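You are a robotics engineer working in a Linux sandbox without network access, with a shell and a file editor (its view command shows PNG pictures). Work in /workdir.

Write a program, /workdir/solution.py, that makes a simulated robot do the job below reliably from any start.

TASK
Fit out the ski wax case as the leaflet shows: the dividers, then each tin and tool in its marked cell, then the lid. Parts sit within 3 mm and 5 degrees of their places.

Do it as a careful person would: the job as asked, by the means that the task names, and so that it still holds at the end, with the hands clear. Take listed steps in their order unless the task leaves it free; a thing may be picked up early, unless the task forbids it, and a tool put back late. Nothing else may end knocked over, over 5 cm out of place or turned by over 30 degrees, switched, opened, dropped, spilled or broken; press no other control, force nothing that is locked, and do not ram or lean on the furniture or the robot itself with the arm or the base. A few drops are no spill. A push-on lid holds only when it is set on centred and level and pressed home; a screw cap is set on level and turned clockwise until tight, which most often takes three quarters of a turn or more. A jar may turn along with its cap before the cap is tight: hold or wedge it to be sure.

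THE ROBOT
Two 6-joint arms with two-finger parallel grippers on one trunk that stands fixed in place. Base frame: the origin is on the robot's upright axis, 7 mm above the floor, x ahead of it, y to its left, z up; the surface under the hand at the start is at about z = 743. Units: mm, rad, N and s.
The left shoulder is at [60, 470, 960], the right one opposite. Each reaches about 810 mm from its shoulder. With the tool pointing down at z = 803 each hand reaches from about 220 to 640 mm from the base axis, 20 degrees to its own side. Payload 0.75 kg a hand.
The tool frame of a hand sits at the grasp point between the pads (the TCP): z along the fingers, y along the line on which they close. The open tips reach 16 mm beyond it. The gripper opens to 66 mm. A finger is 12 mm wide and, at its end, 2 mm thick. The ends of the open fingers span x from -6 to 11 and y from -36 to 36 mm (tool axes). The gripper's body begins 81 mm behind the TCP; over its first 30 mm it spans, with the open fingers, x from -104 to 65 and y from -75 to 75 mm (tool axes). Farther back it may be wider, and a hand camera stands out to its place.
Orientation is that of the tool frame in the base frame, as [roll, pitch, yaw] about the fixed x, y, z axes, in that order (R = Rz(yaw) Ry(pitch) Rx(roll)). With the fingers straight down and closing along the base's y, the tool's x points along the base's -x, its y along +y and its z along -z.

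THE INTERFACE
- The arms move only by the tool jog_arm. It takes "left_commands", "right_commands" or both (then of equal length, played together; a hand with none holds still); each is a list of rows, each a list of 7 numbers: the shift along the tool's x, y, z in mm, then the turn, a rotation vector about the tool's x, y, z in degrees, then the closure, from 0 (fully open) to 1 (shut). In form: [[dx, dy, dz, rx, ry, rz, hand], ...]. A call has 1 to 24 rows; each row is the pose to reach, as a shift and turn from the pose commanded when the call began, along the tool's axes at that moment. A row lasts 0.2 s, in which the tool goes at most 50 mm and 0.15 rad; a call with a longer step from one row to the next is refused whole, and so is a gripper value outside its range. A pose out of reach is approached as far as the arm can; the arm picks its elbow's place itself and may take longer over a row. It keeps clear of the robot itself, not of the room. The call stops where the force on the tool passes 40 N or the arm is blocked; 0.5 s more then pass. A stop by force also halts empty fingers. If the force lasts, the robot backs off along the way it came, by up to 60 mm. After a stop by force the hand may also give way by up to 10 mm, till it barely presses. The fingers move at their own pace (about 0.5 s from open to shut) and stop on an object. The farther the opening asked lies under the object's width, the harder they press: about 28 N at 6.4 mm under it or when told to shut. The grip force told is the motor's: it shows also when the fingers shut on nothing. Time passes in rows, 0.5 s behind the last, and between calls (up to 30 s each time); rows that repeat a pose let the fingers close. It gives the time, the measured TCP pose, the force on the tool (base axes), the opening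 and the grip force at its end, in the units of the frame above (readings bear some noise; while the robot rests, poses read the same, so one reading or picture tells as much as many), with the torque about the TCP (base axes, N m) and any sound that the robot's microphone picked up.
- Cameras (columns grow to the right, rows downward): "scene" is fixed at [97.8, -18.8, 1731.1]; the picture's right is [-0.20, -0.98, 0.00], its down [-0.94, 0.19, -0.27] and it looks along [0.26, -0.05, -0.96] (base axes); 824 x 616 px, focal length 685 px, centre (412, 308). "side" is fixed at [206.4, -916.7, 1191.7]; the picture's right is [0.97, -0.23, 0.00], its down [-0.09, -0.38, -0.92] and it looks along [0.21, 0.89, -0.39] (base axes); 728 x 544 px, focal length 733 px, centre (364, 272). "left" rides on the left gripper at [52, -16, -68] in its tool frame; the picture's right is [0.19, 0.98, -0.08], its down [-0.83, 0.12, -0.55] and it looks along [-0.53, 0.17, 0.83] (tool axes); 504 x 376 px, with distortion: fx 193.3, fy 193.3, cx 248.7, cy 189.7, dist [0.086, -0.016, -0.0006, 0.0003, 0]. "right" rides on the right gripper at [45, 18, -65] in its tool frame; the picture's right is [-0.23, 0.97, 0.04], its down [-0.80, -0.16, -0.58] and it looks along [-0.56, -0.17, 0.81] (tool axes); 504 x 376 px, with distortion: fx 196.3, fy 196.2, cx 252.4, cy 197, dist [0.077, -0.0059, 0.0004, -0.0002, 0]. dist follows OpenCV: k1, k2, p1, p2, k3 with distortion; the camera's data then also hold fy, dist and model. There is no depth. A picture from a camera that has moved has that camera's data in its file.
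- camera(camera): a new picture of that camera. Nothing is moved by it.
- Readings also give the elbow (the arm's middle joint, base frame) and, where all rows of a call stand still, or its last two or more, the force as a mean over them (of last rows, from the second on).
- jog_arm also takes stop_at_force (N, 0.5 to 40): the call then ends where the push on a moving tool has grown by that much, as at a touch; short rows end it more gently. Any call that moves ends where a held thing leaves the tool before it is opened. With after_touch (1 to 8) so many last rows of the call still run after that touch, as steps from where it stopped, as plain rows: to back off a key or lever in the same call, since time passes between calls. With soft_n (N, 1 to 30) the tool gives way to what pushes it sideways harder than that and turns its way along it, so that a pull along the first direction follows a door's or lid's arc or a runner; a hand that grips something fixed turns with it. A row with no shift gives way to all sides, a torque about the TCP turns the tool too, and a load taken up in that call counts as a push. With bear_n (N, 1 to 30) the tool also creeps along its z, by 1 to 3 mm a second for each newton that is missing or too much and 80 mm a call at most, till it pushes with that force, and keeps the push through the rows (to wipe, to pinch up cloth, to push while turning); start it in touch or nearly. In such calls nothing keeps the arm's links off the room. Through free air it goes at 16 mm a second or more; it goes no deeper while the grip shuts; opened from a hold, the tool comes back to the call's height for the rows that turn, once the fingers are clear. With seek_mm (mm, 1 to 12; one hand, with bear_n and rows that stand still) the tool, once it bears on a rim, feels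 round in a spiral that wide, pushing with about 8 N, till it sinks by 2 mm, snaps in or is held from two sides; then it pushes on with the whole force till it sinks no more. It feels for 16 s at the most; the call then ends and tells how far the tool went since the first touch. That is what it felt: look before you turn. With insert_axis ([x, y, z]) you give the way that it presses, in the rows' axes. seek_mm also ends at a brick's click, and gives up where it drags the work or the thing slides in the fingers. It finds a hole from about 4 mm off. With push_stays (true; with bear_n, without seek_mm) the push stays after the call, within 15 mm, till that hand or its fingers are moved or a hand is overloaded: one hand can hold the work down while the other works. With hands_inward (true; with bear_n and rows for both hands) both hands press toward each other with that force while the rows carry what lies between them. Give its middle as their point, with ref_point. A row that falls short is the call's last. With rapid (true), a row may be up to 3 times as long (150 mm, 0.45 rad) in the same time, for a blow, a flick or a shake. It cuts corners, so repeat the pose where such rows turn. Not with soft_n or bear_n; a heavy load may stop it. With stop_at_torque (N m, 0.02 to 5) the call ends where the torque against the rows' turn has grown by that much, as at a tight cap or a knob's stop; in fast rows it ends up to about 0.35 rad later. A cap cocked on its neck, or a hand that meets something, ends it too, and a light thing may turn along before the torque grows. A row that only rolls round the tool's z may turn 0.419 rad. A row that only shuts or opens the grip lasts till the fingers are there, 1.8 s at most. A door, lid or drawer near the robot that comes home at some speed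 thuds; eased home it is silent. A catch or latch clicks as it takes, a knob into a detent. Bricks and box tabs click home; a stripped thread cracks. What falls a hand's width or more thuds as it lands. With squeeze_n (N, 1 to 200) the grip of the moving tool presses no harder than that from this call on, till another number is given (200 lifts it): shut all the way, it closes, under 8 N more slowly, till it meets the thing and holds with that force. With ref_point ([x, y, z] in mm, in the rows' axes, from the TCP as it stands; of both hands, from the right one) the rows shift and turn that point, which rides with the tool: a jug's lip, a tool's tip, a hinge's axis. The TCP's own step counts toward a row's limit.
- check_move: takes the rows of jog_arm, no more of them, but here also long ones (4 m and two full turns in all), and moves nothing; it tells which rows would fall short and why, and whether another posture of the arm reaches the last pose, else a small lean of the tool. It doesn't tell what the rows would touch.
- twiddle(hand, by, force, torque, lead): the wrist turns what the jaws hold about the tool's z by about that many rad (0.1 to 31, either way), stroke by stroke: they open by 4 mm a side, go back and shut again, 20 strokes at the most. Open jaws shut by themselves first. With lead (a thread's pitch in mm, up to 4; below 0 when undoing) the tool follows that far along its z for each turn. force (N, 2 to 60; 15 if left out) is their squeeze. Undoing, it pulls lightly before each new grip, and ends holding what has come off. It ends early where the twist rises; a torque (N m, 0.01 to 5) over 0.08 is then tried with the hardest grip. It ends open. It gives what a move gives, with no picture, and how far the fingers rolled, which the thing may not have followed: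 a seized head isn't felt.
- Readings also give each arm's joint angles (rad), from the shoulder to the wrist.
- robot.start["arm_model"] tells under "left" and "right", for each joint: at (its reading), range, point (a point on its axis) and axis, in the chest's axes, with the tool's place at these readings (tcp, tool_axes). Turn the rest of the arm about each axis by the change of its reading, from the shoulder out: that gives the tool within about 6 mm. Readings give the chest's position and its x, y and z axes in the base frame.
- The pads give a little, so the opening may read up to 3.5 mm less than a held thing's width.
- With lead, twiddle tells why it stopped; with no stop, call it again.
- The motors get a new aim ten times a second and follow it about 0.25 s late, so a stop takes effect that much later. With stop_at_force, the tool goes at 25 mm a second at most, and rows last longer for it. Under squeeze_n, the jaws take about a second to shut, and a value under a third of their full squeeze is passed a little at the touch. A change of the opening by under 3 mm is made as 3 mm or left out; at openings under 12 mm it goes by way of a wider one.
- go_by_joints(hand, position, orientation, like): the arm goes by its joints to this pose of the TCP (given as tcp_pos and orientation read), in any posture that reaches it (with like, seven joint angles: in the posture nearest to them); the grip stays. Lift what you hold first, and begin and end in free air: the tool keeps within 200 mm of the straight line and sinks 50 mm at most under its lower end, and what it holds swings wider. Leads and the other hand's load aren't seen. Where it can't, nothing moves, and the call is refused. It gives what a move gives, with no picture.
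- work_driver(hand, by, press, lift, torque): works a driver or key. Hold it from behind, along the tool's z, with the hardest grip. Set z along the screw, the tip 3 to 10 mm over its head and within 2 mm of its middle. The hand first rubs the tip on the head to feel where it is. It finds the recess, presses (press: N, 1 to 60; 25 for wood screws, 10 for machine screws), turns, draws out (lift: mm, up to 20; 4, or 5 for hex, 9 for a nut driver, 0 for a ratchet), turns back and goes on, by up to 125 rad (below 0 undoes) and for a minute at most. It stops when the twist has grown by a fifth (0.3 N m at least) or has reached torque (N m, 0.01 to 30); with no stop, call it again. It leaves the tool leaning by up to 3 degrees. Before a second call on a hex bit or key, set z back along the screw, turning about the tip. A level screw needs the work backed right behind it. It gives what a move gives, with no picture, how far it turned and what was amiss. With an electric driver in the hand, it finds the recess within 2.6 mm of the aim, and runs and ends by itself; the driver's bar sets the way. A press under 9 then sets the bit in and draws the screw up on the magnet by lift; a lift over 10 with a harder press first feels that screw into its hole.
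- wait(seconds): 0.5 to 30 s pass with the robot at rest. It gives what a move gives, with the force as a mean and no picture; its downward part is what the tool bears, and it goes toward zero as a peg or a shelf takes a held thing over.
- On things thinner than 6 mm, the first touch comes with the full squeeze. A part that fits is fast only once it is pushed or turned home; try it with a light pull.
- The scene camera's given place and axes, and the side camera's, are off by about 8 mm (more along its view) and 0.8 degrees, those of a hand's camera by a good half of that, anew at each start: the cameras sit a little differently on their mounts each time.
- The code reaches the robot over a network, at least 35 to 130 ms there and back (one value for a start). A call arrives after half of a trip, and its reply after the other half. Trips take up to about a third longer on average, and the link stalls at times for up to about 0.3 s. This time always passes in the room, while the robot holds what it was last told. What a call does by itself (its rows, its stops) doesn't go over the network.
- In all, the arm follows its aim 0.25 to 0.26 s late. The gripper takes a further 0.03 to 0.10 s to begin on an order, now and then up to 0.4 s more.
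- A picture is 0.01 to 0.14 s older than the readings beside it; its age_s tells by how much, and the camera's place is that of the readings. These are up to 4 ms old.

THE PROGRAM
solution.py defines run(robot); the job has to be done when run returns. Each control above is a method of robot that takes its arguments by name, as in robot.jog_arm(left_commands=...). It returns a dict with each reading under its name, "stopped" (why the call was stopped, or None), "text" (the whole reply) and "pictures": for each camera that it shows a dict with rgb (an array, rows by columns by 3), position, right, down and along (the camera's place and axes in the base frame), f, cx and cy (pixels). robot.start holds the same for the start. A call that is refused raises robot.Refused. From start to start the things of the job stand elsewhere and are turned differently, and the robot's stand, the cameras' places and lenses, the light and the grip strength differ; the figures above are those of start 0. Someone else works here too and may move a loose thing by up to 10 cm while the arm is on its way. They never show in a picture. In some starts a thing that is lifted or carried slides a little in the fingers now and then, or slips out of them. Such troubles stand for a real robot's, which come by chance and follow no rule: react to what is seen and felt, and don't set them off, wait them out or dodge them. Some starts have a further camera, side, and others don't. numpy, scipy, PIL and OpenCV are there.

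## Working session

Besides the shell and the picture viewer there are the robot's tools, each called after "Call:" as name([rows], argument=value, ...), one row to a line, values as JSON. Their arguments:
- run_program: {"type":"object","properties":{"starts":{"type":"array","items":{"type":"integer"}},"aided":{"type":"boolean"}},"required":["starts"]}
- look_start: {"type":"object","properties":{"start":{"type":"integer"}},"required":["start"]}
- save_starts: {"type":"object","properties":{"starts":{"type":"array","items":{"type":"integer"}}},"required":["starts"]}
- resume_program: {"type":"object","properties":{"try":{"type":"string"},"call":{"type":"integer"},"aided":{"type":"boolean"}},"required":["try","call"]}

Start 0 reads:
time: 0.0
left_tcp_pos: [408.6, 212.6, 992.2]
left_orientation: [3.133, -0.011, -3.141]
left_contact_force: [0.5, 0.4, 0.6]
left_wrist_torque: [-0.02, -0.01, -0.02]
left_gripper_width: 66.0
left_grasp_force: 0.0
left_joint angles: [0.637, 0.276, 0.0, 1.431, 0.0, 1.45, 0.635]
left_elbow: [172.0, 386.9, 1233.0]
right_tcp_pos: [371.2, -192.2, 1013.2]
right_orientation: [-3.133, -0.012, -3.14]
right_contact_force: [0.0, -0.4, -0.5]
right_wrist_torque: [0.04, 0.0, -0.01]
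right_gripper_width: 66.0
right_grasp_force: 0.2
right_joint angles: [0.728, 0.211, 0.0, 1.452, 0.002, 1.492, 0.726]
right_elbow: [150.1, -389.1, 1241.1]
chest position: [0.0, 0.1, 960.0]
chest axes: [[1.0, 0.0, 0.0], [0.0, 1.0, 0.0], [0.0, 0.0, 1.0]]
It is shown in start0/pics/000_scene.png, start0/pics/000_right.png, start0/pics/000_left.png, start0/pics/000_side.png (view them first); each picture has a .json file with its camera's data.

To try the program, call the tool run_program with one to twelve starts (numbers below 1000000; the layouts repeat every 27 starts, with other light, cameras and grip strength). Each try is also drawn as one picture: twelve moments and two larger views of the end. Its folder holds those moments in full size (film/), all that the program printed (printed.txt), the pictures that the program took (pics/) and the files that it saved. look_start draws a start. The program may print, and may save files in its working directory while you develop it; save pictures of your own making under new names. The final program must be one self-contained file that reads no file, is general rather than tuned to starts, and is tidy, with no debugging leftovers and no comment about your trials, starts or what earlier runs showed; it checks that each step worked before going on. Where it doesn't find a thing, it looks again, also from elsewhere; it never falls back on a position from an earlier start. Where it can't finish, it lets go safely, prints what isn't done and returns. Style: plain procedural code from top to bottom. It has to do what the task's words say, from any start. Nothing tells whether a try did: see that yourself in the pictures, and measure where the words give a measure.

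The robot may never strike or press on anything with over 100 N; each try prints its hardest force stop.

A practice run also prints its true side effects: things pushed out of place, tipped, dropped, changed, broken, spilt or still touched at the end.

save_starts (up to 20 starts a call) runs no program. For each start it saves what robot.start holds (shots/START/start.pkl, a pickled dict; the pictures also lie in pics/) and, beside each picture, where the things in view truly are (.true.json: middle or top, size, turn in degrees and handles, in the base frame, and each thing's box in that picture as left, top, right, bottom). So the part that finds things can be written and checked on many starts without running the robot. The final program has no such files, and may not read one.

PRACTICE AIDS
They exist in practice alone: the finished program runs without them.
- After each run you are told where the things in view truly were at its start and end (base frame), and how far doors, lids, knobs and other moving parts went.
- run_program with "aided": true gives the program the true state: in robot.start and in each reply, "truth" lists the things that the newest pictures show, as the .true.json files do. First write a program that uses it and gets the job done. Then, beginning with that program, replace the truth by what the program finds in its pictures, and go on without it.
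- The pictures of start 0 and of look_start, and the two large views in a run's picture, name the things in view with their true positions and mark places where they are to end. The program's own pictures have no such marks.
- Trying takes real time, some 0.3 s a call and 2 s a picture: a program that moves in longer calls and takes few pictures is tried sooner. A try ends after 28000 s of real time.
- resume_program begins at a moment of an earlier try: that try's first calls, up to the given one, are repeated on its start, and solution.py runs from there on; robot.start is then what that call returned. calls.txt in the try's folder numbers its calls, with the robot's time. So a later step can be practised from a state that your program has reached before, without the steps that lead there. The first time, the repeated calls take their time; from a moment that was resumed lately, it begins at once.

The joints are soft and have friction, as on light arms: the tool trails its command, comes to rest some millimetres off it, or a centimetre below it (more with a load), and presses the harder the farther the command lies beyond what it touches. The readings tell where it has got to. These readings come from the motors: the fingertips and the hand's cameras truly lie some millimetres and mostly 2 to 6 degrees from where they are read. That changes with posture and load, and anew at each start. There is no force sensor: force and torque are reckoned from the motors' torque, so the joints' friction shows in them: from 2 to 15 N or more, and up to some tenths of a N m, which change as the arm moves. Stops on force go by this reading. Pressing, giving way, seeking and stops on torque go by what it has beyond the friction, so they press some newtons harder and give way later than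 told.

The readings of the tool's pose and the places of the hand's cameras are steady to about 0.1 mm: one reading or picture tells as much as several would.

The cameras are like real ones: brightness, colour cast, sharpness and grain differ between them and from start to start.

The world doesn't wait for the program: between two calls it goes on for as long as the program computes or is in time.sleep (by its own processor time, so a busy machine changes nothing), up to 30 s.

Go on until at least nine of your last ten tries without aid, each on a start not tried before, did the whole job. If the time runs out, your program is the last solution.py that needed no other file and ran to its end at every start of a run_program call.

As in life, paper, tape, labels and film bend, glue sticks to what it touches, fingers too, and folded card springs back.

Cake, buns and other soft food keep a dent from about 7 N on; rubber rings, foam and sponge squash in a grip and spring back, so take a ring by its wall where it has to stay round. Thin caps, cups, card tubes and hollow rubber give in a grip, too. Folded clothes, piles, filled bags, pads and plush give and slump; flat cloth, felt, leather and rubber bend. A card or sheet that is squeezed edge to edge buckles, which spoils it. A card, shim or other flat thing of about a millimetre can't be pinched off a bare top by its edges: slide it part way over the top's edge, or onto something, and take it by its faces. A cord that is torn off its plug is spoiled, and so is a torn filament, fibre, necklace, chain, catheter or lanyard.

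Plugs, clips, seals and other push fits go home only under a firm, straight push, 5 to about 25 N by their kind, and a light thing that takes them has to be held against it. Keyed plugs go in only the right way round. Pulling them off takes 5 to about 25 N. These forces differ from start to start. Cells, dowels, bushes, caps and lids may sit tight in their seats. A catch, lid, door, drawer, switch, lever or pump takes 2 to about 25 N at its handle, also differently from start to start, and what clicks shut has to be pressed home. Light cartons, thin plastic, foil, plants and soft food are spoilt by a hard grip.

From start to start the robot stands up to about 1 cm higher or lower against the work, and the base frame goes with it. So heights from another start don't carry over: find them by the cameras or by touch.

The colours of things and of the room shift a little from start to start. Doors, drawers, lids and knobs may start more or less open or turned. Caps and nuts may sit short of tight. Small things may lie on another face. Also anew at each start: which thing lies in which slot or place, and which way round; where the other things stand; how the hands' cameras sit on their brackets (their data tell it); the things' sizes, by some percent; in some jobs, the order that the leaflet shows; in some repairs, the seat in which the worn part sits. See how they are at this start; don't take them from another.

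```bash
cd /workdir; ls -laR . | head -50; for f in start0/pics/*.json; do echo $f; cat $f; echo; done; nproc; free -g; python3 -V; pip list 2>/dev/null | head -50
```

```text
.:
total 16
drwxr-xr-x  4 agent agent 4096 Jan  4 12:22 .
drwxr-xr-x 22 root  root  4096 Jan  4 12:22 ..
drwxr-xr-x  2 agent agent 4096 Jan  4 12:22 pics
drwxr-xr-x  3 agent agent 4096 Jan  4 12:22 start0

./pics:
total 8
drwxr-xr-x 2 agent agent 4096 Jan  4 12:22 .
drwxr-xr-x 4 agent agent 4096 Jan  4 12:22 ..

./start0:
total 12
drwxr-xr-x 3 agent agent 4096 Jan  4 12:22 .
drwxr-xr-x 4 agent agent 4096 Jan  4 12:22 ..
drwxr-xr-x 2 agent agent 4096 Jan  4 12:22 pics

./start0/pics:
total 2004
drwxr-xr-x 2 agent agent   4096 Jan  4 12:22 .
drwxr-xr-x 3 agent agent   4096 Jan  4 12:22 ..
-rw-r--r-- 1 agent agent    271 Jan  1  1970 000_left.json
-rw-r--r-- 1 agent agent 278645 Jan  1  1970 000_left.png
-rw-r--r-- 1 agent agent    275 Jan  1  1970 000_right.json
-rw-r--r-- 1 agent agent 311017 Jan  1  1970 000_right.png
-rw-r--r-- 1 agent agent    194 Jan  1  1970 000_scene.json
-rw-r--r-- 1 agent agent 813842 Jan  1  1970 000_scene.png
-rw-r--r-- 1 agent agent    197 Jan  1  1970 000_side.json
-rw-r--r-- 1 agent agent 614441 Jan  1  1970 000_side.png
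start0/pics/000_left.json
{"position": [357.6, 195.6, 1059.9], "right": [-0.19, 0.9775, 0.0917], "down": [0.8336, 0.1113, 0.5409], "along": [0.5186, 0.1792, -0.8361], "f": 193.3, "cx": 248.7, "cy": 189.7, "fy": 193.3, "dist": [0.086, -0.016, -0.0006, 0.0003, 0], "model": "radial", "age_s": 0.041}
start0/pics/000_right.json
{"position": [325.8, -173.7, 1077.7], "right": [0.223, 0.9733, -0.0529], "down": [0.8035, -0.1528, 0.5754], "along": [0.552, -0.1708, -0.8162], "f": 196.3, "cx": 252.4, "cy": 197.0, "fy": 196.2, "dist": [0.077, -0.0059, 0.0004, -0.0002, 0], "model": "radial", "age_s": 0.049}
start0/pics/000_scene.json
{"position": [97.8, -18.8, 1731.1], "right": [-0.2005, -0.9797, 0.0], "down": [-0.9432, 0.193, -0.2703], "along": [0.2648, -0.0542, -0.9628], "f": 685.0, "cx": 412.0, "cy": 308.0, "age_s": 0.09}
start0/pics/000_side.json
{"position": [206.4, -916.7, 1191.7], "right": [0.9726, -0.2325, 0.0], "down": [-0.0918, -0.3839, -0.9188], "along": [0.2136, 0.8936, -0.3947], "f": 733.1, "cx": 364.0, "cy": 272.0, "age_s": 0.091}
2
               total        used        free      shared  buff/cache   available
Mem:               3           0           3           0           0           3
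Swap:              0           0           0
Python 3.13.15
```

View /workdir/start0/pics/000_scene.png

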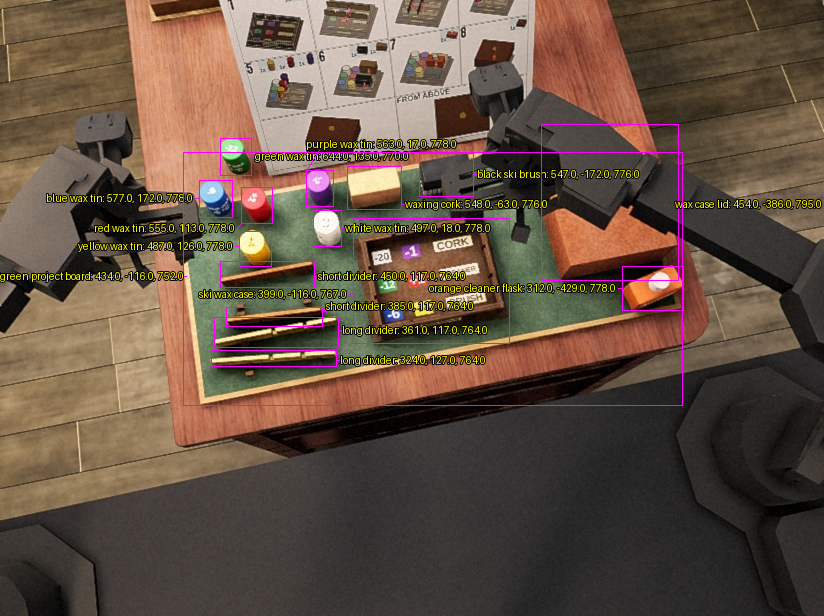

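View /workdir/start0/pics/000_right.png

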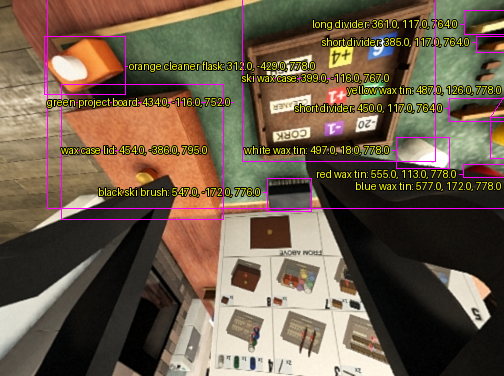

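View /workdir/start0/pics/000_left.png

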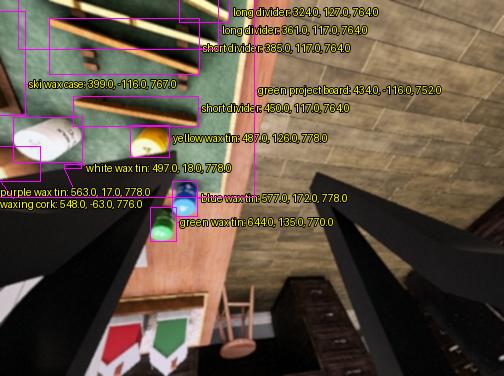

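View /workdir/start0/pics/000_side.png

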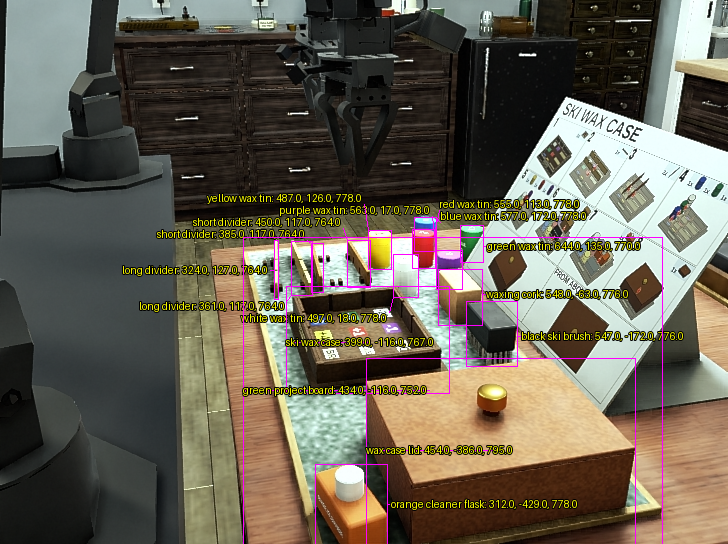

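Call:
save_starts(starts=[0,1,2,3,4,5,6,7,8,9,10,11,12,13,14,15,16,17,18,19])

```text
shots/0: start.pkl, pics/000_scene.true.json, pics/000_right.true.json, pics/000_left.true.json, pics/000_side.true.json
shots/1: start.pkl, pics/000_scene.true.json, pics/000_right.true.json, pics/000_left.true.json, pics/000_side.true.json
shots/2: start.pkl, pics/000_scene.true.json, pics/000_right.true.json, pics/000_left.true.json, pics/000_side.true.json
shots/3: start.pkl, pics/000_scene.true.json, pics/000_right.true.json, pics/000_left.true.json, pics/000_side.true.json
shots/4: start.pkl, pics/000_scene.true.json, pics/000_right.true.json, pics/000_left.true.json, pics/000_side.true.json
shots/5: start.pkl, pics/000_scene.true.json, pics/000_right.true.json, pics/000_left.true.json, pics/000_side.true.json
shots/6: start.pkl, pics/000_scene.true.json, pics/000_right.true.json, pics/000_left.true.json, pics/000_side.true.json
shots/7: start.pkl, pics/000_scene.true.json, pics/000_right.true.json, pics/000_left.true.json, pics/000_side.true.json
shots/8: start.pkl, pics/000_scene.true.json, pics/000_right.true.json, pics/000_left.true.json, pics/000_side.true.json
shots/9: start.pkl, pics/000_scene.true.json, pics/000_right.true.json, pics/000_left.true.json, pics/000_side.true.json
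shots/10: start.pkl, pics/000_scene.true.json, pics/000_right.true.json, pics/000_left.true.json, pics/000_side.true.json
shots/11: start.pkl, pics/000_scene.true.json, pics/000_right.true.json, pics/000_left.true.json, pics/000_side.true.json
shots/12: start.pkl, pics/000_scene.true.json, pics/000_right.true.json, pics/000_left.true.json, pics/000_side.true.json
shots/13: start.pkl, pics/000_scene.true.json, pics/000_right.true.json, pics/000_left.true.json, pics/000_side.true.json
shots/14: start.pkl, pics/000_scene.true.json, pics/000_right.true.json, pics/000_left.true.json, pics/000_side.true.json
shots/15: start.pkl, pics/000_scene.true.json, pics/000_right.true.json, pics/000_left.true.json, pics/000_side.true.json
shots/16: start.pkl, pics/000_scene.true.json, pics/000_right.true.json, pics/000_left.true.json, pics/000_side.true.json
shots/17: start.pkl, pics/000_scene.true.json, pics/000_right.true.json, pics/000_left.true.json, pics/000_side.true.json
shots/18: start.pkl, pics/000_scene.true.json, pics/000_right.true.json, pics/000_left.true.json, pics/000_side.true.json
shots/19: start.pkl, pics/000_scene.true.json, pics/000_right.true.json, pics/000_left.true.json, pics/000_side.true.json
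```

Call:
save_starts(starts=[20,21,22,23,24,25,26])

```text
shots/20: start.pkl, pics/000_scene.true.json, pics/000_right.true.json, pics/000_left.true.json, pics/000_side.true.json
shots/21: start.pkl, pics/000_scene.true.json, pics/000_right.true.json, pics/000_left.true.json, pics/000_side.true.json
shots/22: start.pkl, pics/000_scene.true.json, pics/000_right.true.json, pics/000_left.true.json, pics/000_side.true.json
shots/23: start.pkl, pics/000_scene.true.json, pics/000_right.true.json, pics/000_left.true.json, pics/000_side.true.json
shots/24: start.pkl, pics/000_scene.true.json, pics/000_right.true.json, pics/000_left.true.json, pics/000_side.true.json
shots/25: start.pkl, pics/000_scene.true.json, pics/000_right.true.json, pics/000_left.true.json, pics/000_side.true.json
shots/26: start.pkl, pics/000_scene.true.json, pics/000_right.true.json, pics/000_left.true.json, pics/000_side.true.json
```

```bash
cd /workdir; ls shots/0/pics; cat shots/0/pics/000_scene.true.json; echo; python3 -c "
import pickle
d=pickle.load(open('shots/0/start.pkl','rb'))
for k,v in d.items():
    if k=='pictures':
        for c,p in v.items(): print(c,{a:(b if a!='rgb' else b.shape) for a,b in p.items()})
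    else: print(k,repr(v))
import cv2,scipy,numpy;print(cv2.__version__,scipy.__version__,numpy.__version__)
"; python3 -c "import matplotlib; print(matplotlib.__version__)"; python3 -c "import torch"; python3 -c "import sklearn"; python3 -c "import numba"; which gcc g++ cc
```

```text
000_left.json
000_left.png
000_left.true.json
000_right.json
000_right.png
000_right.true.json
000_scene.json
000_scene.png
000_scene.true.json
000_side.json
000_side.png
000_side.true.json
{"time_s": 0.0, "things": [{"name": "long divider", "centre": [324.0, 127.0, 764.0], "size": [173.0, 5.0, 26.0], "yaw": 82.0, "tilt": 0, "foot_top_z": [751.0, 777.0], "box": [211, 350, 336, 366]}, {"name": "short divider", "centre": [385.0, 117.0, 764.0], "size": [135.0, 5.0, 26.0], "yaw": 85.0, "tilt": 0, "foot_top_z": [751.0, 777.0], "box": [226, 307, 322, 326]}, {"name": "long divider", "centre": [361.0, 117.0, 764.0], "size": [173.0, 5.0, 26.0], "yaw": 90.0, "tilt": 0, "foot_top_z": [751.0, 777.0], "box": [214, 317, 338, 347]}, {"name": "short divider", "centre": [450.0, 117.0, 764.0], "size": [135.0, 5.0, 26.0], "yaw": 90.0, "tilt": 0, "foot_top_z": [751.0, 777.0], "box": [220, 261, 314, 287]}, {"name": "white wax tin", "centre": [497.0, 18.0, 778.0], "size": [36.0, 36.0, 53.0], "yaw": 168.0, "tilt": 0, "foot_top_z": [751.0, 805.0], "box": [313, 210, 341, 246]}, {"name": "green wax tin", "centre": [644.0, 135.0, 770.0], "size": [36.0, 36.0, 53.0], "yaw": -119.0, "tilt": 0, "foot_top_z": [743.0, 797.0], "box": [220, 138, 251, 175]}, {"name": "blue wax tin", "centre": [577.0, 172.0, 778.0], "size": [36.0, 36.0, 53.0], "yaw": -75.0, "tilt": 0, "foot_top_z": [751.0, 805.0], "box": [199, 180, 232, 217]}, {"name": "purple wax tin", "centre": [563.0, 17.0, 778.0], "size": [36.0, 36.0, 53.0], "yaw": 110.0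, "tilt": 0, "foot_top_z": [751.0, 805.0], "box": [306, 170, 333, 206]}, {"name": "red wax tin", "centre": [555.0, 113.0, 778.0], "size": [36.0, 36.0, 53.0], "yaw": 141.0, "tilt": 0, "foot_top_z": [751.0, 805.0], "box": [241, 187, 272, 223]}, {"name": "yellow wax tin", "centre": [487.0, 126.0, 778.0], "size": [36.0, 36.0, 53.0], "yaw": 169.0, "tilt": 0, "foot_top_z": [751.0, 805.0], "box": [239, 231, 271, 266]}, {"name": "waxing cork", "centre": [548.0, -63.0, 776.0], "size": [74.0, 36.0, 50.0], "yaw": -90.0, "tilt": 0, "foot_top_z": [751.0, 801.0], "box": [347, 166, 401, 209]}, {"name": "black ski brush", "centre": [547.0, -172.0, 776.0], "size": [74.0, 36.0, 50.0], "yaw": -90.0, "tilt": 0, "foot_top_z": [751.0, 801.0], "box": [419, 153, 473, 196]}, {"name": "orange cleaner flask", "centre": [312.0, -429.0, 778.0], "size": [74.0, 36.0, 54.0], "yaw": 101.0, "tilt": 0, "foot_top_z": [751.0, 805.0], "box": [622, 266, 683, 310]}, {"name": "wax case lid", "centre": [454.0, -386.0, 795.0], "size": [197.0, 159.0, 87.0], "yaw": 0.0, "tilt": 0, "foot_top_z": [751.0, 838.0], "box": [541, 124, 678, 280]}, {"name": "ski wax case", "centre": [399.0, -116.0, 767.0], "size": [201.0, 162.0, 32.0], "yaw": -90.0, "tilt": 0, "foot_top_z": [751.0, 783.0], "box": [353, 218, 509, 343]}, {"name": "green project board", "centre": [434.0, -116.0, 752.0], "size": [713.0, 307.0, 17.0], "yaw": -90.0, "tilt": 0, "foot_top_z": [743.0, 760.0], "box": [183, 152, 682, 405]}]}
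stopped None
text 'time: 0.0\nleft_tcp_pos: [408.6, 212.6, 992.2]\nleft_orientation: [3.133, -0.011, -3.141]\nleft_contact_force: [0.5, 0.4, 0.6]\nleft_wrist_torque: [-0.02, -0.01, -0.02]\nleft_gripper_width: 66.0\nleft_grasp_force: 0.0\nleft_joint angles: [0.637, 0.276, 0.0, 1.431, 0.0, 1.45, 0.635]\nleft_elbow: [172.0, 386.9, 1233.0]\nright_tcp_pos: [371.2, -192.2, 1013.2]\nright_orientation: [-3.133, -0.012, -3.14]\nright_contact_force: [0.0, -0.4, -0.5]\nright_wrist_torque: [0.04, 0.0, -0.01]\nright_gripper_width: 66.0\nright_grasp_force: 0.2\nright_joint angles: [0.728, 0.211, 0.0, 1.452, 0.002, 1.492, 0.726]\nright_elbow: [150.1, -389.1, 1241.1]\nchest position: [0.0, 0.1, 960.0]\nchest axes: [[1.0, 0.0, 0.0], [0.0, 1.0, 0.0], [0.0, 0.0, 1.0]]'
time 0.0
left_tcp_pos [408.6, 212.6, 992.2]
left_orientation [3.133, -0.011, -3.141]
left_contact_force [0.5, 0.4, 0.6]
left_wrist_torque [-0.02, -0.01, -0.02]
left_gripper_width 66.0
left_grasp_force 0.0
left_joint angles [0.637, 0.276, 0.0, 1.431, 0.0, 1.45, 0.635]
left_elbow [172.0, 386.9, 1233.0]
right_tcp_pos [371.2, -192.2, 1013.2]
right_orientation [-3.133, -0.012, -3.14]
right_contact_force [0.0, -0.4, -0.5]
right_wrist_torque [0.04, 0.0, -0.01]
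right_gripper_width 66.0
right_grasp_force 0.2
right_joint angles [0.728, 0.211, 0.0, 1.452, 0.002, 1.492, 0.726]
right_elbow [150.1, -389.1, 1241.1]
chest position [0.0, 0.1, 960.0]
chest axes [[1.0, 0.0, 0.0], [0.0, 1.0, 0.0], [0.0, 0.0, 1.0]]
scene {'position': array([  97.8,  -18.8, 1731.1]), 'right': array([-0.2005, -0.9797,  0.    ]), 'down': array([-0.9432,  0.193 , -0.2703]), 'along': array([ 0.2648, -0.0542, -0.9628]), 'f': 685.0, 'cx': 412.0, 'cy': 308.0, 'age_s': 0.09, 'rgb': (616, 824, 3)}
right {'position': array([ 325.8, -173.7, 1077.7]), 'right': array([ 0.223 ,  0.9733, -0.0529]), 'down': array([ 0.8035, -0.1528,  0.5754]), 'along': array([ 0.552 , -0.1708, -0.8162]), 'f': 196.3, 'cx': 252.4, 'cy': 197.0, 'fy': 196.2, 'dist': array([ 0.077 , -0.0059,  0.0004, -0.0002,  0.    ]), 'model': 'radial', 'age_s': 0.049, 'rgb': (376, 504, 3)}
left {'position': array([ 357.6,  195.6, 1059.9]), 'right': array([-0.19  ,  0.9775,  0.0917]), 'down': array([0.8336, 0.1113, 0.5409]), 'along': array([ 0.5186,  0.1792, -0.8361]), 'f': 193.3, 'cx': 248.7, 'cy': 189.7, 'fy': 193.3, 'dist': array([ 0.086 , -0.016 , -0.0006,  0.0003,  0.    ]), 'model': 'radial', 'age_s': 0.041, 'rgb': (376, 504, 3)}
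side {'position': array([ 206.4, -916.7, 1191.7]), 'right': array([ 0.9726, -0.2325,  0.    ]), 'down': array([-0.0918, -0.3839, -0.9188]), 'along': array([ 0.2136,  0.8936, -0.3947]), 'f': 733.1, 'cx': 364.0, 'cy': 272.0, 'age_s': 0.091, 'rgb': (544, 728, 3)}
arm_model {'left': {'at': [0.63652, 0.27524, 0.0, 1.43082, 0.00017, 1.44985, 0.636], 'range': [[-3.05433, 3.05433], [-1.81514, 1.22173], [0.0, 0.0], [0.03491, 3.10669], [-3.05433, 3.05433], [-1.8326, 2.19911], [-3.05433, 3.05433]], 'point': [[60.0, 470.0, -48.1], [60.0, 470.0, 0.0], [60.0, 470.0, 0.0], [171.6, 387.5, 272.5], [331.0, 269.7, 245.6], [410.7, 210.8, 232.1], [409.5, 211.7, 127.3]], 'axis': [[0.0, 0.0, -1.0], [0.5943, 0.8042, 0.0], [0.0, 0.0, 0.0], [0.5943, 0.8042, 0.0], [-0.7969, 0.5889, 0.1349], [0.5943, 0.8042, -0.0002], [0.0116, -0.0083, 0.9999]], 'slides': [False, False, False, False, False, False, False], 'tcp': [408.5, 212.5, 32.3], 'tool_axes': [[-0.9999, -0.0004, 0.0108], [-0.0003, 1.0, 0.0084], [-0.0108, 0.0083, -0.9999]]}, 'right': {'at': [0.72798, 0.21153, 0.0, 1.45246, 0.00192, 1.49226, 0.72588], 'range': [[-3.05433, 3.05433], [-1.81514, 1.22173], [0.0, 0.0], [0.03491, 3.10669], [-3.05433, 3.05433], [-1.8326, 2.19911], [-3.05433, 3.05433]], 'point': [[60.0, -470.0, -48.0], [60.0, -470.0, 0.0], [60.0, -470.0, 0.0], [150.5, -389.3, 280.8], [299.1, -256.8, 262.2], [373.5, -190.6, 252.9], [372.2, -191.5, 148.1]], 'axis': [[0.0, 0.0, 1.0], [-0.6654, 0.7465, 0.0], [0.0, 0.0, 0.0], [-0.6654, 0.7465, 0.0], [0.7432, 0.6625, -0.0931], [-0.6653, 0.7466, 0.0018], [-0.0122, -0.0084, -0.9999]], 'slides': [False, False, False, False, False, False, False], 'tcp': [371.1, -192.3, 53.1], 'tool_axes': [[-0.9999, -0.0011, 0.0114], [-0.0012, 1.0, -0.0084], [-0.0114, -0.0084, -0.9999]]}}
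4.12.0 1.16.1 2.3.5Traceback (most recent call last):
  File "<string>", line 1, in <module>
    import matplotlib; print(matplotlib.__version__)
    ^^^^^^^^^^^^^^^^^
ModuleNotFoundError: No module named 'matplotlib'
Traceback (most recent call last):
  File "<string>", line 1, in <module>
    import torch
ModuleNotFoundError: No module named 'torch'
Traceback (most recent call last):
  File "<string>", line 1, in <module>
    import sklearn
ModuleNotFoundError: No module named 'sklearn'
Traceback (most recent call last):
  File "<string>", line 1, in <module>
    import numba
ModuleNotFoundError: No module named 'numba'
which: no gcc in (/usr/local/sbin:/usr/local/bin:/usr/sbin:/usr/bin:/sbin:/bin)
which: no g++ in (/usr/local/sbin:/usr/local/bin:/usr/sbin:/usr/bin:/sbin:/bin)
which: no cc in (/usr/local/sbin:/usr/local/bin:/usr/sbin:/usr/bin:/sbin:/bin)
```

```bash
cd /workdir; mkdir -p dev v; cat > dev/ov.py <<'E'
import pickle,json,glob,cv2,numpy as np
ims=[]
for s in range(27):
    d=pickle.load(open(f'shots/{s}/start.pkl','rb'))
    th={}
    for f in glob.glob(f'shots/{s}/pics/*.true.json'):
        for t in json.load(open(f))['things']: th[(t['name'],tuple(t['centre']))]=t
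    p=d['pictures']['scene']
    print(s,list(d['pictures']),p['position'],p['along'],p['f'],p['rgb'].shape,d['left_tcp_pos'],d['right_tcp_pos'],d['pictures']['left']['f'],d['pictures']['left']['rgb'].shape)
    for k in sorted(th):
        t=th[k]
        if s<6 or 'case' in t['name'] or 'board' in t['name']: print('   ',t['name'],t['centre'],t['size'],t['yaw'],t['tilt'],t['foot_top_z'],{a:b for a,b in t.items() if a not in('name','centre','size','yaw','tilt','foot_top_z','box')})
    ims.append(p['rgb'])
for k in range(0,27,6):
    g=[cv2.resize(i,(824,616))[40:480] for i in ims[k:k+6]]
    while len(g)<6:g.append(g[0]*0)
    cv2.imwrite(f'v/ov{k}.png',np.vstack([np.hstack(g[i:i+2]) for i in (0,2,4)])[...,::-1])
E
python3 dev/ov.py
```

```text
0 ['scene', 'right', 'left', 'side'] [  97.8  -18.8 1731.1] [ 0.2648 -0.0542 -0.9628] 685.0 (616, 824, 3) [408.6, 212.6, 992.2] [371.2, -192.2, 1013.2] 193.3 (376, 504, 3)
    black ski brush [547.0, -172.0, 776.0] [74.0, 36.0, 50.0] -90.0 0 [751.0, 801.0] {}
    blue wax tin [577.0, 172.0, 778.0] [36.0, 36.0, 53.0] -75.0 0 [751.0, 805.0] {}
    green project board [434.0, -116.0, 752.0] [713.0, 307.0, 17.0] -90.0 0 [743.0, 760.0] {}
    green wax tin [644.0, 135.0, 770.0] [36.0, 36.0, 53.0] -119.0 0 [743.0, 797.0] {}
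    long divider [324.0, 127.0, 764.0] [173.0, 5.0, 26.0] 82.0 0 [751.0, 777.0] {}
    long divider [361.0, 117.0, 764.0] [173.0, 5.0, 26.0] 90.0 0 [751.0, 777.0] {}
    orange cleaner flask [312.0, -429.0, 778.0] [74.0, 36.0, 54.0] 101.0 0 [751.0, 805.0] {}
    purple wax tin [563.0, 17.0, 778.0] [36.0, 36.0, 53.0] 110.0 0 [751.0, 805.0] {}
    red wax tin [555.0, 113.0, 778.0] [36.0, 36.0, 53.0] 141.0 0 [751.0, 805.0] {}
    short divider [385.0, 117.0, 764.0] [135.0, 5.0, 26.0] 85.0 0 [751.0, 777.0] {}
    short divider [450.0, 117.0, 764.0] [135.0, 5.0, 26.0] 90.0 0 [751.0, 777.0] {}
    ski wax case [399.0, -116.0, 767.0] [201.0, 162.0, 32.0] -90.0 0 [751.0, 783.0] {}
    wax case lid [454.0, -386.0, 795.0] [197.0, 159.0, 87.0] 0.0 0 [751.0, 838.0] {}
    waxing cork [548.0, -63.0, 776.0] [74.0, 36.0, 50.0] -90.0 0 [751.0, 801.0] {}
    white wax tin [497.0, 18.0, 778.0] [36.0, 36.0, 53.0] 168.0 0 [751.0, 805.0] {}
    yellow wax tin [487.0, 126.0, 778.0] [36.0, 36.0, 53.0] 169.0 0 [751.0, 805.0] {}
1 ['scene', 'right', 'left', 'side'] [  15.    25.5 2088.8] [ 0.2271 -0.0302 -0.9734] 846.2 (616, 824, 3) [423.6, 244.5, 998.1] [327.4, -135.3, 1054.0] 216.7 (376, 504, 3)
    black ski brush [492.0, -143.0, 773.0] [70.0, 33.0, 46.0] -86.0 0 [750.0, 796.0] {}
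    blue wax tin [449.0, 182.0, 775.0] [33.0, 33.0, 50.0] -104.0 0 [750.0, 800.0] {}
    green project board [383.0, -99.0, 750.0] [668.0, 288.0, 16.0] -86.0 0 [742.0, 758.0] {}
    green wax tin [636.0, 172.0, 767.0] [33.0, 33.0, 50.0] 51.0 0 [742.0, 792.0] {}
    long divider [258.0, 112.0, 762.0] [162.0, 5.0, 24.0] 94.0 0 [750.0, 774.0] {}
    long divider [317.0, 101.0, 762.0] [162.0, 5.0, 24.0] 88.0 0 [750.0, 774.0] {}
    orange cleaner flask [279.0, -330.0, 775.0] [70.0, 33.0, 51.0] 175.0 0 [750.0, 801.0] {}
    purple wax tin [485.0, 44.0, 775.0] [33.0, 33.0, 50.0] 34.0 0 [750.0, 800.0] {}
    red wax tin [440.0, 101.0, 775.0] [33.0, 33.0, 50.0] -134.0 0 [750.0, 800.0] {}
    short divider [341.0, 117.0, 762.0] [126.0, 5.0, 24.0] 94.0 0 [750.0, 774.0] {}
    short divider [390.0, 129.0, 763.0] [126.0, 5.0, 24.0] 86.0 1 [750.0, 775.0] {}
    ski wax case [350.0, -101.0, 764.0] [188.0, 152.0, 30.0] -86.0 0 [750.0, 779.0] {}
    wax case lid [442.0, -308.0, 790.0] [185.0, 148.0, 82.0] 91.0 0 [750.0, 831.0] {}
    waxing cork [486.0, -41.0, 773.0] [70.0, 33.0, 46.0] -86.0 0 [750.0, 796.0] {}
    white wax tin [495.0, 106.0, 775.0] [33.0, 33.0, 50.0] 161.0 0 [750.0, 800.0] {}
    yellow wax tin [417.0, 55.0, 775.0] [33.0, 33.0, 50.0] -15.0 0 [750.0, 800.0] {}
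2 ['scene', 'right', 'left', 'side'] [ 162.9  -11.1 1784.5] [ 0.2399  0.0322 -0.9703] 627.8 (616, 824, 3) [411.9, 338.4, 1012.8] [347.1, -66.4, 972.9] 188.1 (376, 504, 3)
    black ski brush [545.0, -78.0, 784.0] [72.0, 35.0, 48.0] -88.0 0 [760.0, 808.0] {}
    blue wax tin [555.0, 259.0, 786.0] [35.0, 35.0, 52.0] -87.0 0 [760.0, 812.0] {}
    green project board [433.0, -29.0, 760.0] [693.0, 298.0, 16.0] -88.0 0 [752.0, 768.0] {}
    green wax tin [526.0, 125.0, 786.0] [35.0, 35.0, 52.0] -162.0 0 [760.0, 812.0] {}
    long divider [308.0, 192.0, 772.0] [168.0, 5.0, 25.0] 92.0 0 [760.0, 785.0] {}
    long divider [339.0, 201.0, 772.0] [168.0, 5.0, 25.0] 91.0 0 [760.0, 785.0] {}
    orange cleaner flask [287.0, -83.0, 786.0] [72.0, 35.0, 53.0] -101.0 0 [760.0, 813.0] {}
    purple wax tin [542.0, 195.0, 786.0] [35.0, 35.0, 52.0] -72.0 0 [760.0, 812.0] {}
    red wax tin [467.0, 258.0, 786.0] [35.0, 35.0, 52.0] -45.0 0 [760.0, 812.0] {}
    short divider [395.0, 195.0, 772.0] [131.0, 5.0, 25.0] 92.0 0 [760.0, 785.0] {}
    short divider [438.0, 197.0, 772.0] [131.0, 5.0, 25.0] 92.0 0 [760.0, 785.0] {}
    ski wax case [399.0, -31.0, 775.0] [195.0, 158.0, 31.0] -88.0 0 [760.0, 790.0] {}
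    wax case lid [467.0, -255.0, 802.0] [191.0, 154.0, 85.0] 85.0 0 [760.0, 844.0] {}
    waxing cork [541.0, 28.0, 784.0] [72.0, 35.0, 48.0] -88.0 0 [760.0, 808.0] {}
    white wax tin [485.0, 175.0, 786.0] [35.0, 35.0, 52.0] -48.0 0 [760.0, 812.0] {}
    yellow wax tin [644.0, 277.0, 778.0] [35.0, 35.0, 52.0] 14.0 0 [752.0, 804.0] {}
3 ['scene', 'right', 'left', 'side'] [ 207.1 -335.2 1737.7] [ 0.164   0.35   -0.9223] 708.0 (616, 824, 3) [304.9, 180.7, 1078.7] [329.6, -130.2, 1021.5] 181.5 (376, 504, 3)
    black ski brush [538.0, -125.0, 772.0] [70.0, 33.0, 47.0] -88.0 0 [748.0, 795.0] {}
    blue wax tin [548.0, 187.0, 774.0] [33.0, 33.0, 50.0] -112.0 0 [748.0, 799.0] {}
    green project board [429.0, -77.0, 749.0] [670.0, 288.0, 16.0] -88.0 0 [741.0, 757.0] {}
    green wax tin [486.0, 198.0, 774.0] [33.0, 33.0, 50.0] -178.0 0 [748.0, 799.0] {}
    long divider [310.0, 137.0, 761.0] [163.0, 5.0, 24.0] 92.0 0 [748.0, 773.0] {}
    long divider [352.0, 139.0, 761.0] [163.0, 5.0, 24.0] 92.0 0 [748.0, 773.0] {}
    orange cleaner flask [306.0, -299.0, 774.0] [70.0, 33.0, 51.0] -5.0 0 [748.0, 800.0] {}
    purple wax tin [542.0, 117.0, 774.0] [33.0, 33.0, 50.0] -4.0 0 [748.0, 799.0] {}
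    red wax tin [518.0, 67.0, 774.0] [33.0, 33.0, 50.0] 85.0 0 [748.0, 799.0] {}
    short divider [394.0, 140.0, 761.0] [126.0, 5.0, 24.0] 92.0 0 [748.0, 773.0] {}
    short divider [417.0, 149.0, 761.0] [126.0, 5.0, 24.0] 90.0 0 [748.0, 773.0] {}
    ski wax case [397.0, -78.0, 763.0] [189.0, 153.0, 30.0] -88.0 0 [748.0, 778.0] {}
    wax case lid [470.0, -299.0, 789.0] [185.0, 149.0, 82.0] -170.0 0 [748.0, 830.0] {}
    waxing cork [534.0, -22.0, 772.0] [70.0, 33.0, 47.0] -88.0 0 [748.0, 795.0] {}
    white wax tin [688.0, 178.0, 766.0] [33.0, 33.0, 50.0] -30.0 0 [741.0, 791.0] {}
    yellow wax tin [480.0, 125.0, 774.0] [33.0, 33.0, 50.0] 150.0 0 [748.0, 799.0] {}
4 ['scene', 'right', 'left', 'side'] [ 518.8 -271.7 1732.6] [-0.1844  0.214  -0.9593] 564.8 (616, 824, 3) [275.5, 92.3, 1074.1] [315.5, -162.3, 1079.2] 175.2 (376, 504, 3)
    black ski brush [444.0, -237.0, 772.0] [74.0, 35.0, 49.0] -100.0 0 [748.0, 797.0] {}
    blue wax tin [585.0, 46.0, 767.0] [35.0, 35.0, 53.0] -1.0 0 [740.0, 793.0] {}
    green project board [342.0, -164.0, 748.0] [708.0, 305.0, 17.0] -100.0 0 [740.0, 757.0] {}
    green wax tin [514.0, 88.0, 774.0] [35.0, 35.0, 53.0] 167.0 0 [748.0, 801.0] {}
    long divider [281.0, 78.0, 761.0] [172.0, 5.0, 26.0] 83.0 0 [748.0, 773.0] {}
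    long divider [311.0, 77.0, 761.0] [172.0, 5.0, 26.0] 80.0 0 [748.0, 773.0] {}
    orange cleaner flask [213.0, -390.0, 775.0] [74.0, 35.0, 54.0] -103.0 0 [748.0, 802.0] {}
    purple wax tin [446.0, -31.0, 774.0] [35.0, 35.0, 53.0] 112.0 0 [748.0, 801.0] {}
    red wax tin [495.0, -18.0, 774.0] [35.0, 35.0, 53.0] -81.0 0 [748.0, 801.0] {}
    short divider [354.0, 69.0, 761.0] [133.0, 5.0, 26.0] 80.0 0 [748.0, 773.0] {}
    short divider [398.0, 61.0, 761.0] [133.0, 5.0, 26.0] 80.0 0 [748.0, 773.0] {}
    ski wax case [308.0, -158.0, 764.0] [200.0, 161.0, 31.0] -100.0 0 [748.0, 779.0] {}
    wax case lid [331.0, -395.0, 791.0] [196.0, 157.0, 86.0] 92.0 0 [748.0, 834.0] {}
    waxing cork [463.0, -131.0, 772.0] [74.0, 35.0, 49.0] -100.0 0 [748.0, 797.0] {}
    white wax tin [505.0, 41.0, 774.0] [35.0, 35.0, 53.0] -99.0 0 [748.0, 801.0] {}
    yellow wax tin [448.0, 34.0, 774.0] [35.0, 35.0, 53.0] 108.0 0 [748.0, 801.0] {}
5 ['scene', 'right', 'left', 'side'] [ 188.2  -16.4 1774.4] [ 0.1661 -0.0112 -0.986 ] 717.7 (616, 824, 3) [398.3, 125.3, 970.0] [301.3, -186.9, 1094.7] 170.6 (376, 504, 3)
    black ski brush [506.0, -207.0, 780.0] [71.0, 34.0, 48.0] -100.0 0 [756.0, 804.0] {}
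    blue wax tin [553.0, 111.0, 782.0] [34.0, 34.0, 51.0] -170.0 0 [756.0, 808.0] {}
    green project board [407.0, -137.0, 757.0] [686.0, 295.0, 16.0] -100.0 0 [748.0, 765.0] {}
    green wax tin [561.0, 22.0, 782.0] [34.0, 34.0, 51.0] -43.0 0 [756.0, 808.0] {}
    long divider [334.0, 104.0, 769.0] [167.0, 5.0, 25.0] 80.0 0 [756.0, 781.0] {}
    long divider [359.0, 108.0, 769.0] [167.0, 5.0, 25.0] 81.0 0 [756.0, 781.0] {}
    orange cleaner flask [257.0, -368.0, 782.0] [71.0, 34.0, 52.0] -46.0 0 [756.0, 809.0] {}
    purple wax tin [687.0, 68.0, 774.0] [34.0, 34.0, 51.0] 119.0 0 [748.0, 800.0] {}
    red wax tin [496.0, 27.0, 782.0] [34.0, 34.0, 51.0] 125.0 0 [756.0, 808.0] {}
    short divider [418.0, 89.0, 768.0] [129.0, 5.0, 25.0] 64.0 0 [756.0, 781.0] {}
    short divider [460.0, 81.0, 768.0] [129.0, 5.0, 25.0] 80.0 0 [756.0, 781.0] {}
    ski wax case [374.0, -131.0, 771.0] [193.0, 156.0, 30.0] -100.0 0 [756.0, 787.0] {}
    wax case lid [387.0, -362.0, 798.0] [190.0, 152.0, 84.0] 94.0 0 [756.0, 840.0] {}
    waxing cork [524.0, -104.0, 780.0] [71.0, 34.0, 48.0] -100.0 0 [756.0, 804.0] {}
    white wax tin [625.0, 67.0, 774.0] [34.0, 34.0, 51.0] -108.0 0 [748.0, 800.0] {}
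    yellow wax tin [533.0, 66.0, 782.0] [34.0, 34.0, 51.0] -114.0 0 [756.0, 808.0] {}
6 ['scene', 'right', 'left', 'side'] [  51.6 -175.6 1759.5] [ 0.3963  0.0807 -0.9146] 732.8 (616, 824, 3) [339.6, 100.4, 1009.3] [362.4, -208.3, 1034.2] 204.3 (376, 504, 3)
    green project board [395.0, -135.0, 749.0] [690.0, 297.0, 16.0] -97.0 0 [741.0, 757.0] {}
    ski wax case [362.0, -131.0, 764.0] [195.0, 157.0, 31.0] -97.0 0 [749.0, 780.0] {}
    wax case lid [409.0, -405.0, 791.0] [191.0, 153.0, 84.0] -3.0 0 [749.0, 833.0] {}
7 ['scene', 'right', 'left', 'side'] [  68.  -397.7 2095.6] [ 0.284   0.2963 -0.9119] 846.2 (616, 824, 3) [298.6, 190.8, 1093.3] [274.9, -93.3, 1076.4] 218.2 (376, 504, 3)
    green project board [422.0, -79.0, 761.0] [708.0, 305.0, 17.0] -85.0 0 [752.0, 769.0] {}
    ski wax case [387.0, -82.0, 776.0] [200.0, 161.0, 31.0] -85.0 0 [760.0, 792.0] {}
    wax case lid [483.0, -345.0, 803.0] [196.0, 157.0, 87.0] 64.0 0 [760.0, 847.0] {}
8 ['scene', 'right', 'left', 'side'] [ 176.5 -162.1 1801.7] [ 0.1516  0.     -0.9884] 711.9 (616, 824, 3) [348.9, 56.9, 970.7] [364.5, -259.5, 1059.9] 206.4 (376, 504, 3)
    green project board [423.0, -211.0, 757.0] [691.0, 298.0, 16.0] -94.0 0 [749.0, 766.0] {}
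    ski wax case [389.0, -209.0, 772.0] [195.0, 157.0, 31.0] -94.0 0 [757.0, 788.0] {}
    wax case lid [441.0, -439.0, 799.0] [191.0, 154.0, 85.0] -108.0 0 [757.0, 841.0] {}
9 ['scene', 'right', 'left', 'side'] [  79.5  243.6 1733.5] [ 0.2872 -0.0981 -0.9528] 674.5 (616, 824, 3) [372.1, 441.8, 1005.3] [352.7, -26.6, 962.9] 206.3 (376, 504, 3)
    green project board [443.0, 91.0, 750.0] [709.0, 305.0, 17.0] -91.0 0 [742.0, 759.0] {}
    ski wax case [409.0, 92.0, 765.0] [200.0, 161.0, 32.0] -91.0 0 [750.0, 781.0] {}
    wax case lid [463.0, -202.0, 793.0] [196.0, 158.0, 87.0] 174.0 0 [750.0, 836.0] {}
10 ['scene', 'right', 'left', 'side'] [ 394.6 -317.2 1797.6] [ 0.0417  0.1736 -0.9839] 646.2 (616, 824, 3) [350.6, 51.2, 1028.9] [366.5, -202.0, 1019.2] 185.5 (376, 504, 3)
    green project board [441.0, -187.0, 761.0] [682.0, 294.0, 16.0] -97.0 0 [753.0, 769.0] {}
    ski wax case [409.0, -183.0, 775.0] [192.0, 155.0, 30.0] -97.0 0 [760.0, 791.0] {}
    wax case lid [457.0, -418.0, 802.0] [189.0, 152.0, 83.0] -112.0 0 [760.0, 844.0] {}
11 ['scene', 'right', 'left', 'side'] [  42.4   52.2 1764.5] [ 0.3077 -0.0416 -0.9506] 743.1 (616, 824, 3) [335.1, 251.4, 1088.5] [346.5, -71.0, 978.8] 207.6 (376, 504, 3)
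    green project board [416.0, -11.0, 766.0] [688.0, 296.0, 16.0] -91.0 0 [758.0, 774.0] {}
    ski wax case [383.0, -11.0, 781.0] [194.0, 157.0, 31.0] -91.0 0 [765.0, 796.0] {}
    wax case lid [442.0, -267.0, 807.0] [190.0, 153.0, 84.0] -1.0 0 [765.0, 849.0] {}
12 ['scene', 'right', 'left', 'side'] [ -67.4  139.3 2055.9] [ 0.3247 -0.0748 -0.9429] 846.2 (616, 824, 3) [397.4, 363.8, 990.6] [283.0, -63.4, 1060.5] 202.9 (376, 504, 3)
    green project board [420.0, -3.0, 748.0] [716.0, 308.0, 17.0] -88.0 0 [740.0, 757.0] {}
    ski wax case [385.0, -4.0, 764.0] [202.0, 163.0, 32.0] -88.0 0 [748.0, 780.0] {}
    wax case lid [479.0, -229.0, 792.0] [198.0, 159.0, 88.0] 92.0 0 [748.0, 836.0] {}
13 ['scene', 'right', 'left', 'side'] [ 158.  -343.9 2079.3] [ 0.2253  0.3149 -0.922 ] 846.2 (616, 824, 3) [351.8, 318.9, 1008.6] [351.9, -41.1, 1022.5] 187.1 (376, 504, 3)
    green project board [488.0, 12.0, 761.0] [711.0, 306.0, 17.0] -81.0 0 [752.0, 769.0] {}
    ski wax case [454.0, 7.0, 776.0] [200.0, 162.0, 32.0] -81.0 0 [760.0, 792.0] {}
    wax case lid [565.0, -249.0, 804.0] [196.0, 158.0, 87.0] 13.0 0 [760.0, 847.0] {}
14 ['scene', 'right', 'left', 'side'] [  84.7 -136.3 1794.3] [ 0.2826  0.0398 -0.9584] 651.4 (616, 824, 3) [310.1, 170.8, 1066.3] [340.1, -97.9, 1013.3] 177.5 (376, 504, 3)
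    green project board [433.0, -84.0, 762.0] [710.0, 306.0, 17.0] -81.0 0 [753.0, 770.0] {}
    ski wax case [398.0, -90.0, 777.0] [200.0, 162.0, 32.0] -81.0 0 [761.0, 793.0] {}
    wax case lid [517.0, -368.0, 805.0] [196.0, 158.0, 87.0] 75.0 0 [761.0, 848.0] {}
15 ['scene', 'right', 'left', 'side'] [ 181.8  -35.2 1820.6] [ 0.2965  0.0554 -0.9534] 757.0 (616, 824, 3) [349.2, 231.7, 1071.9] [352.7, -27.6, 977.6] 201.7 (376, 504, 3)
    green project board [454.0, 14.0, 765.0] [715.0, 308.0, 17.0] -97.0 0 [756.0, 773.0] {}
    ski wax case [420.0, 19.0, 780.0] [202.0, 163.0, 32.0] -97.0 0 [764.0, 796.0] {}
    wax case lid [453.0, -274.0, 808.0] [198.0, 159.0, 87.0] 49.0 0 [764.0, 851.0] {}
16 ['scene', 'right', 'left', 'side'] [ 131.7   22.7 1750.9] [ 0.3014  0.0489 -0.9522] 751.0 (616, 824, 3) [400.8, 314.4, 1082.0] [352.7, -26.2, 975.7] 173.2 (376, 504, 3)
    green project board [496.0, 60.0, 764.0] [666.0, 287.0, 16.0] -77.0 0 [756.0, 772.0] {}
    ski wax case [464.0, 52.0, 778.0] [188.0, 152.0, 30.0] -77.0 0 [764.0, 793.0] {}
    wax case lid [586.0, -147.0, 804.0] [184.0, 148.0, 81.0] -161.0 0 [764.0, 845.0] {}
17 ['scene', 'right', 'left', 'side'] [ 366.  -284.1 1745.2] [ 0.1021  0.3615 -0.9268] 740.4 (616, 824, 3) [339.9, 244.5, 1014.5] [352.6, -21.7, 962.9] 194.9 (376, 504, 3)
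    green project board [528.0, 31.0, 750.0] [683.0, 294.0, 16.0] -77.0 0 [742.0, 759.0] {}
    ski wax case [496.0, 23.0, 765.0] [193.0, 156.0, 30.0] -77.0 0 [750.0, 780.0] {}
    wax case lid [628.0, -224.0, 792.0] [189.0, 152.0, 83.0] -179.0 0 [750.0, 833.0] {}
18 ['scene', 'right', 'left', 'side'] [  64.  -153.5 1728.7] [ 0.3706  0.1233 -0.9206] 838.8 (616, 824, 3) [305.2, 180.5, 1071.0] [276.3, -86.8, 1075.1] 207.7 (376, 504, 3)
    green project board [441.0, -53.0, 753.0] [690.0, 297.0, 16.0] -85.0 0 [745.0, 761.0] {}
    ski wax case [407.0, -56.0, 768.0] [195.0, 157.0, 31.0] -85.0 0 [753.0, 783.0] {}
    wax case lid [493.0, -281.0, 795.0] [191.0, 153.0, 84.0] -64.0 0 [753.0, 837.0] {}
19 ['scene', 'right', 'left', 'side'] [ 176.1   54.1 1790.7] [ 0.1474  0.0343 -0.9885] 686.1 (616, 824, 3) [349.9, 298.8, 1095.5] [283.7, -59.6, 1042.6] 201.2 (376, 504, 3)
    green project board [402.0, -4.0, 765.0] [702.0, 302.0, 17.0] -87.0 0 [757.0, 774.0] {}
    ski wax case [368.0, -6.0, 780.0] [198.0, 160.0, 31.0] -87.0 0 [765.0, 796.0] {}
    wax case lid [427.0, -272.0, 808.0] [194.0, 156.0, 86.0] -176.0 0 [765.0, 851.0] {}
20 ['scene', 'right', 'left', 'side'] [ 305.2  -83.8 1831.7] [ 0.0988 -0.0851 -0.9915] 488.1 (616, 824, 3) [342.9, 90.1, 1044.1] [446.7, -318.7, 1004.1] 195.1 (376, 504, 3)
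    green project board [399.0, -191.0, 751.0] [715.0, 308.0, 17.0] -95.0 0 [743.0, 760.0] {}
    ski wax case [365.0, -188.0, 767.0] [202.0, 163.0, 32.0] -95.0 0 [751.0, 782.0] {}
    wax case lid [425.0, -497.0, 794.0] [198.0, 159.0, 87.0] 128.0 0 [751.0, 838.0] {}
21 ['scene', 'right', 'left', 'side'] [ 250.8 -430.9 2081.2] [ 0.1516  0.3417 -0.9275] 846.2 (616, 824, 3) [379.4, 284.2, 1036.1] [289.8, -18.3, 1056.1] 202.6 (376, 504, 3)
    green project board [488.0, 55.0, 760.0] [677.0, 292.0, 16.0] -60.0 0 [752.0, 768.0] {}
    ski wax case [460.0, 38.0, 774.0] [191.0, 154.0, 30.0] -60.0 0 [759.0, 789.0] {}
    wax case lid [653.0, -201.0, 801.0] [187.0, 150.0, 83.0] -44.0 0 [759.0, 842.0] {}
22 ['scene', 'right', 'left', 'side'] [ 153.1 -139.1 1809.2] [ 0.2381  0.0846 -0.9676] 768.0 (616, 824, 3) [338.1, 247.3, 1013.7] [339.8, -98.5, 971.4] 185.1 (376, 504, 3)
    green project board [374.0, -61.0, 757.0] [679.0, 292.0, 16.0] -92.0 0 [749.0, 765.0] {}
    ski wax case [341.0, -60.0, 772.0] [191.0, 155.0, 30.0] -92.0 0 [757.0, 787.0] {}
    wax case lid [433.0, -340.0, 798.0] [188.0, 151.0, 83.0] 64.0 0 [757.0, 840.0] {}
23 ['scene', 'right', 'left', 'side'] [  65.9  219.3 1733.4] [ 0.301  -0.0154 -0.9535] 614.8 (616, 824, 3) [331.7, 351.2, 1053.6] [288.9, 22.4, 974.9] 192.8 (376, 504, 3)
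    green project board [409.0, 80.0, 763.0] [676.0, 291.0, 16.0] -77.0 0 [755.0, 771.0] {}
    ski wax case [377.0, 73.0, 777.0] [190.0, 154.0, 30.0] -77.0 0 [762.0, 792.0] {}
    wax case lid [507.0, -147.0, 804.0] [187.0, 150.0, 83.0] -173.0 0 [762.0, 845.0] {}
24 ['scene', 'right', 'left', 'side'] [ 629.3 -120.9 1778.1] [-0.3    -0.0149 -0.9538] 672.5 (616, 824, 3) [322.6, 146.6, 1035.5] [315.4, -161.8, 1081.7] 214.1 (376, 504, 3)
    green project board [356.0, -131.0, 762.0] [707.0, 304.0, 17.0] -100.0 0 [753.0, 770.0] {}
    ski wax case [322.0, -125.0, 777.0] [199.0, 161.0, 31.0] -100.0 0 [761.0, 793.0] {}
    wax case lid [346.0, -362.0, 804.0] [195.0, 157.0, 86.0] 101.0 0 [761.0, 848.0] {}
25 ['scene', 'right', 'left', 'side'] [ 298.3 -140.5 1787.8] [ 0.1892  0.0795 -0.9787] 845.7 (616, 824, 3) [388.3, 154.7, 974.1] [330.8, -125.9, 1012.6] 168.5 (376, 504, 3)
    green project board [515.0, -85.0, 761.0] [665.0, 287.0, 16.0] -84.0 0 [753.0, 769.0] {}
    ski wax case [483.0, -89.0, 775.0] [188.0, 152.0, 30.0] -84.0 0 [761.0, 790.0] {}
    wax case lid [556.0, -310.0, 801.0] [184.0, 148.0, 81.0] -169.0 0 [761.0, 842.0] {}
26 ['scene', 'right', 'left', 'side'] [ 205.1  -75.6 1788.8] [ 0.1741  0.0197 -0.9845] 709.6 (616, 824, 3) [310.1, 171.8, 1091.3] [328.7, -132.5, 1021.4] 174.7 (376, 504, 3)
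    green project board [471.0, -118.0, 753.0] [682.0, 294.0, 16.0] -90.0 0 [745.0, 761.0] {}
    ski wax case [438.0, -117.0, 768.0] [192.0, 155.0, 30.0] -90.0 0 [753.0, 783.0] {}
    wax case lid [544.0, -364.0, 794.0] [189.0, 152.0, 83.0] 128.0 0 [753.0, 836.0] {}
```

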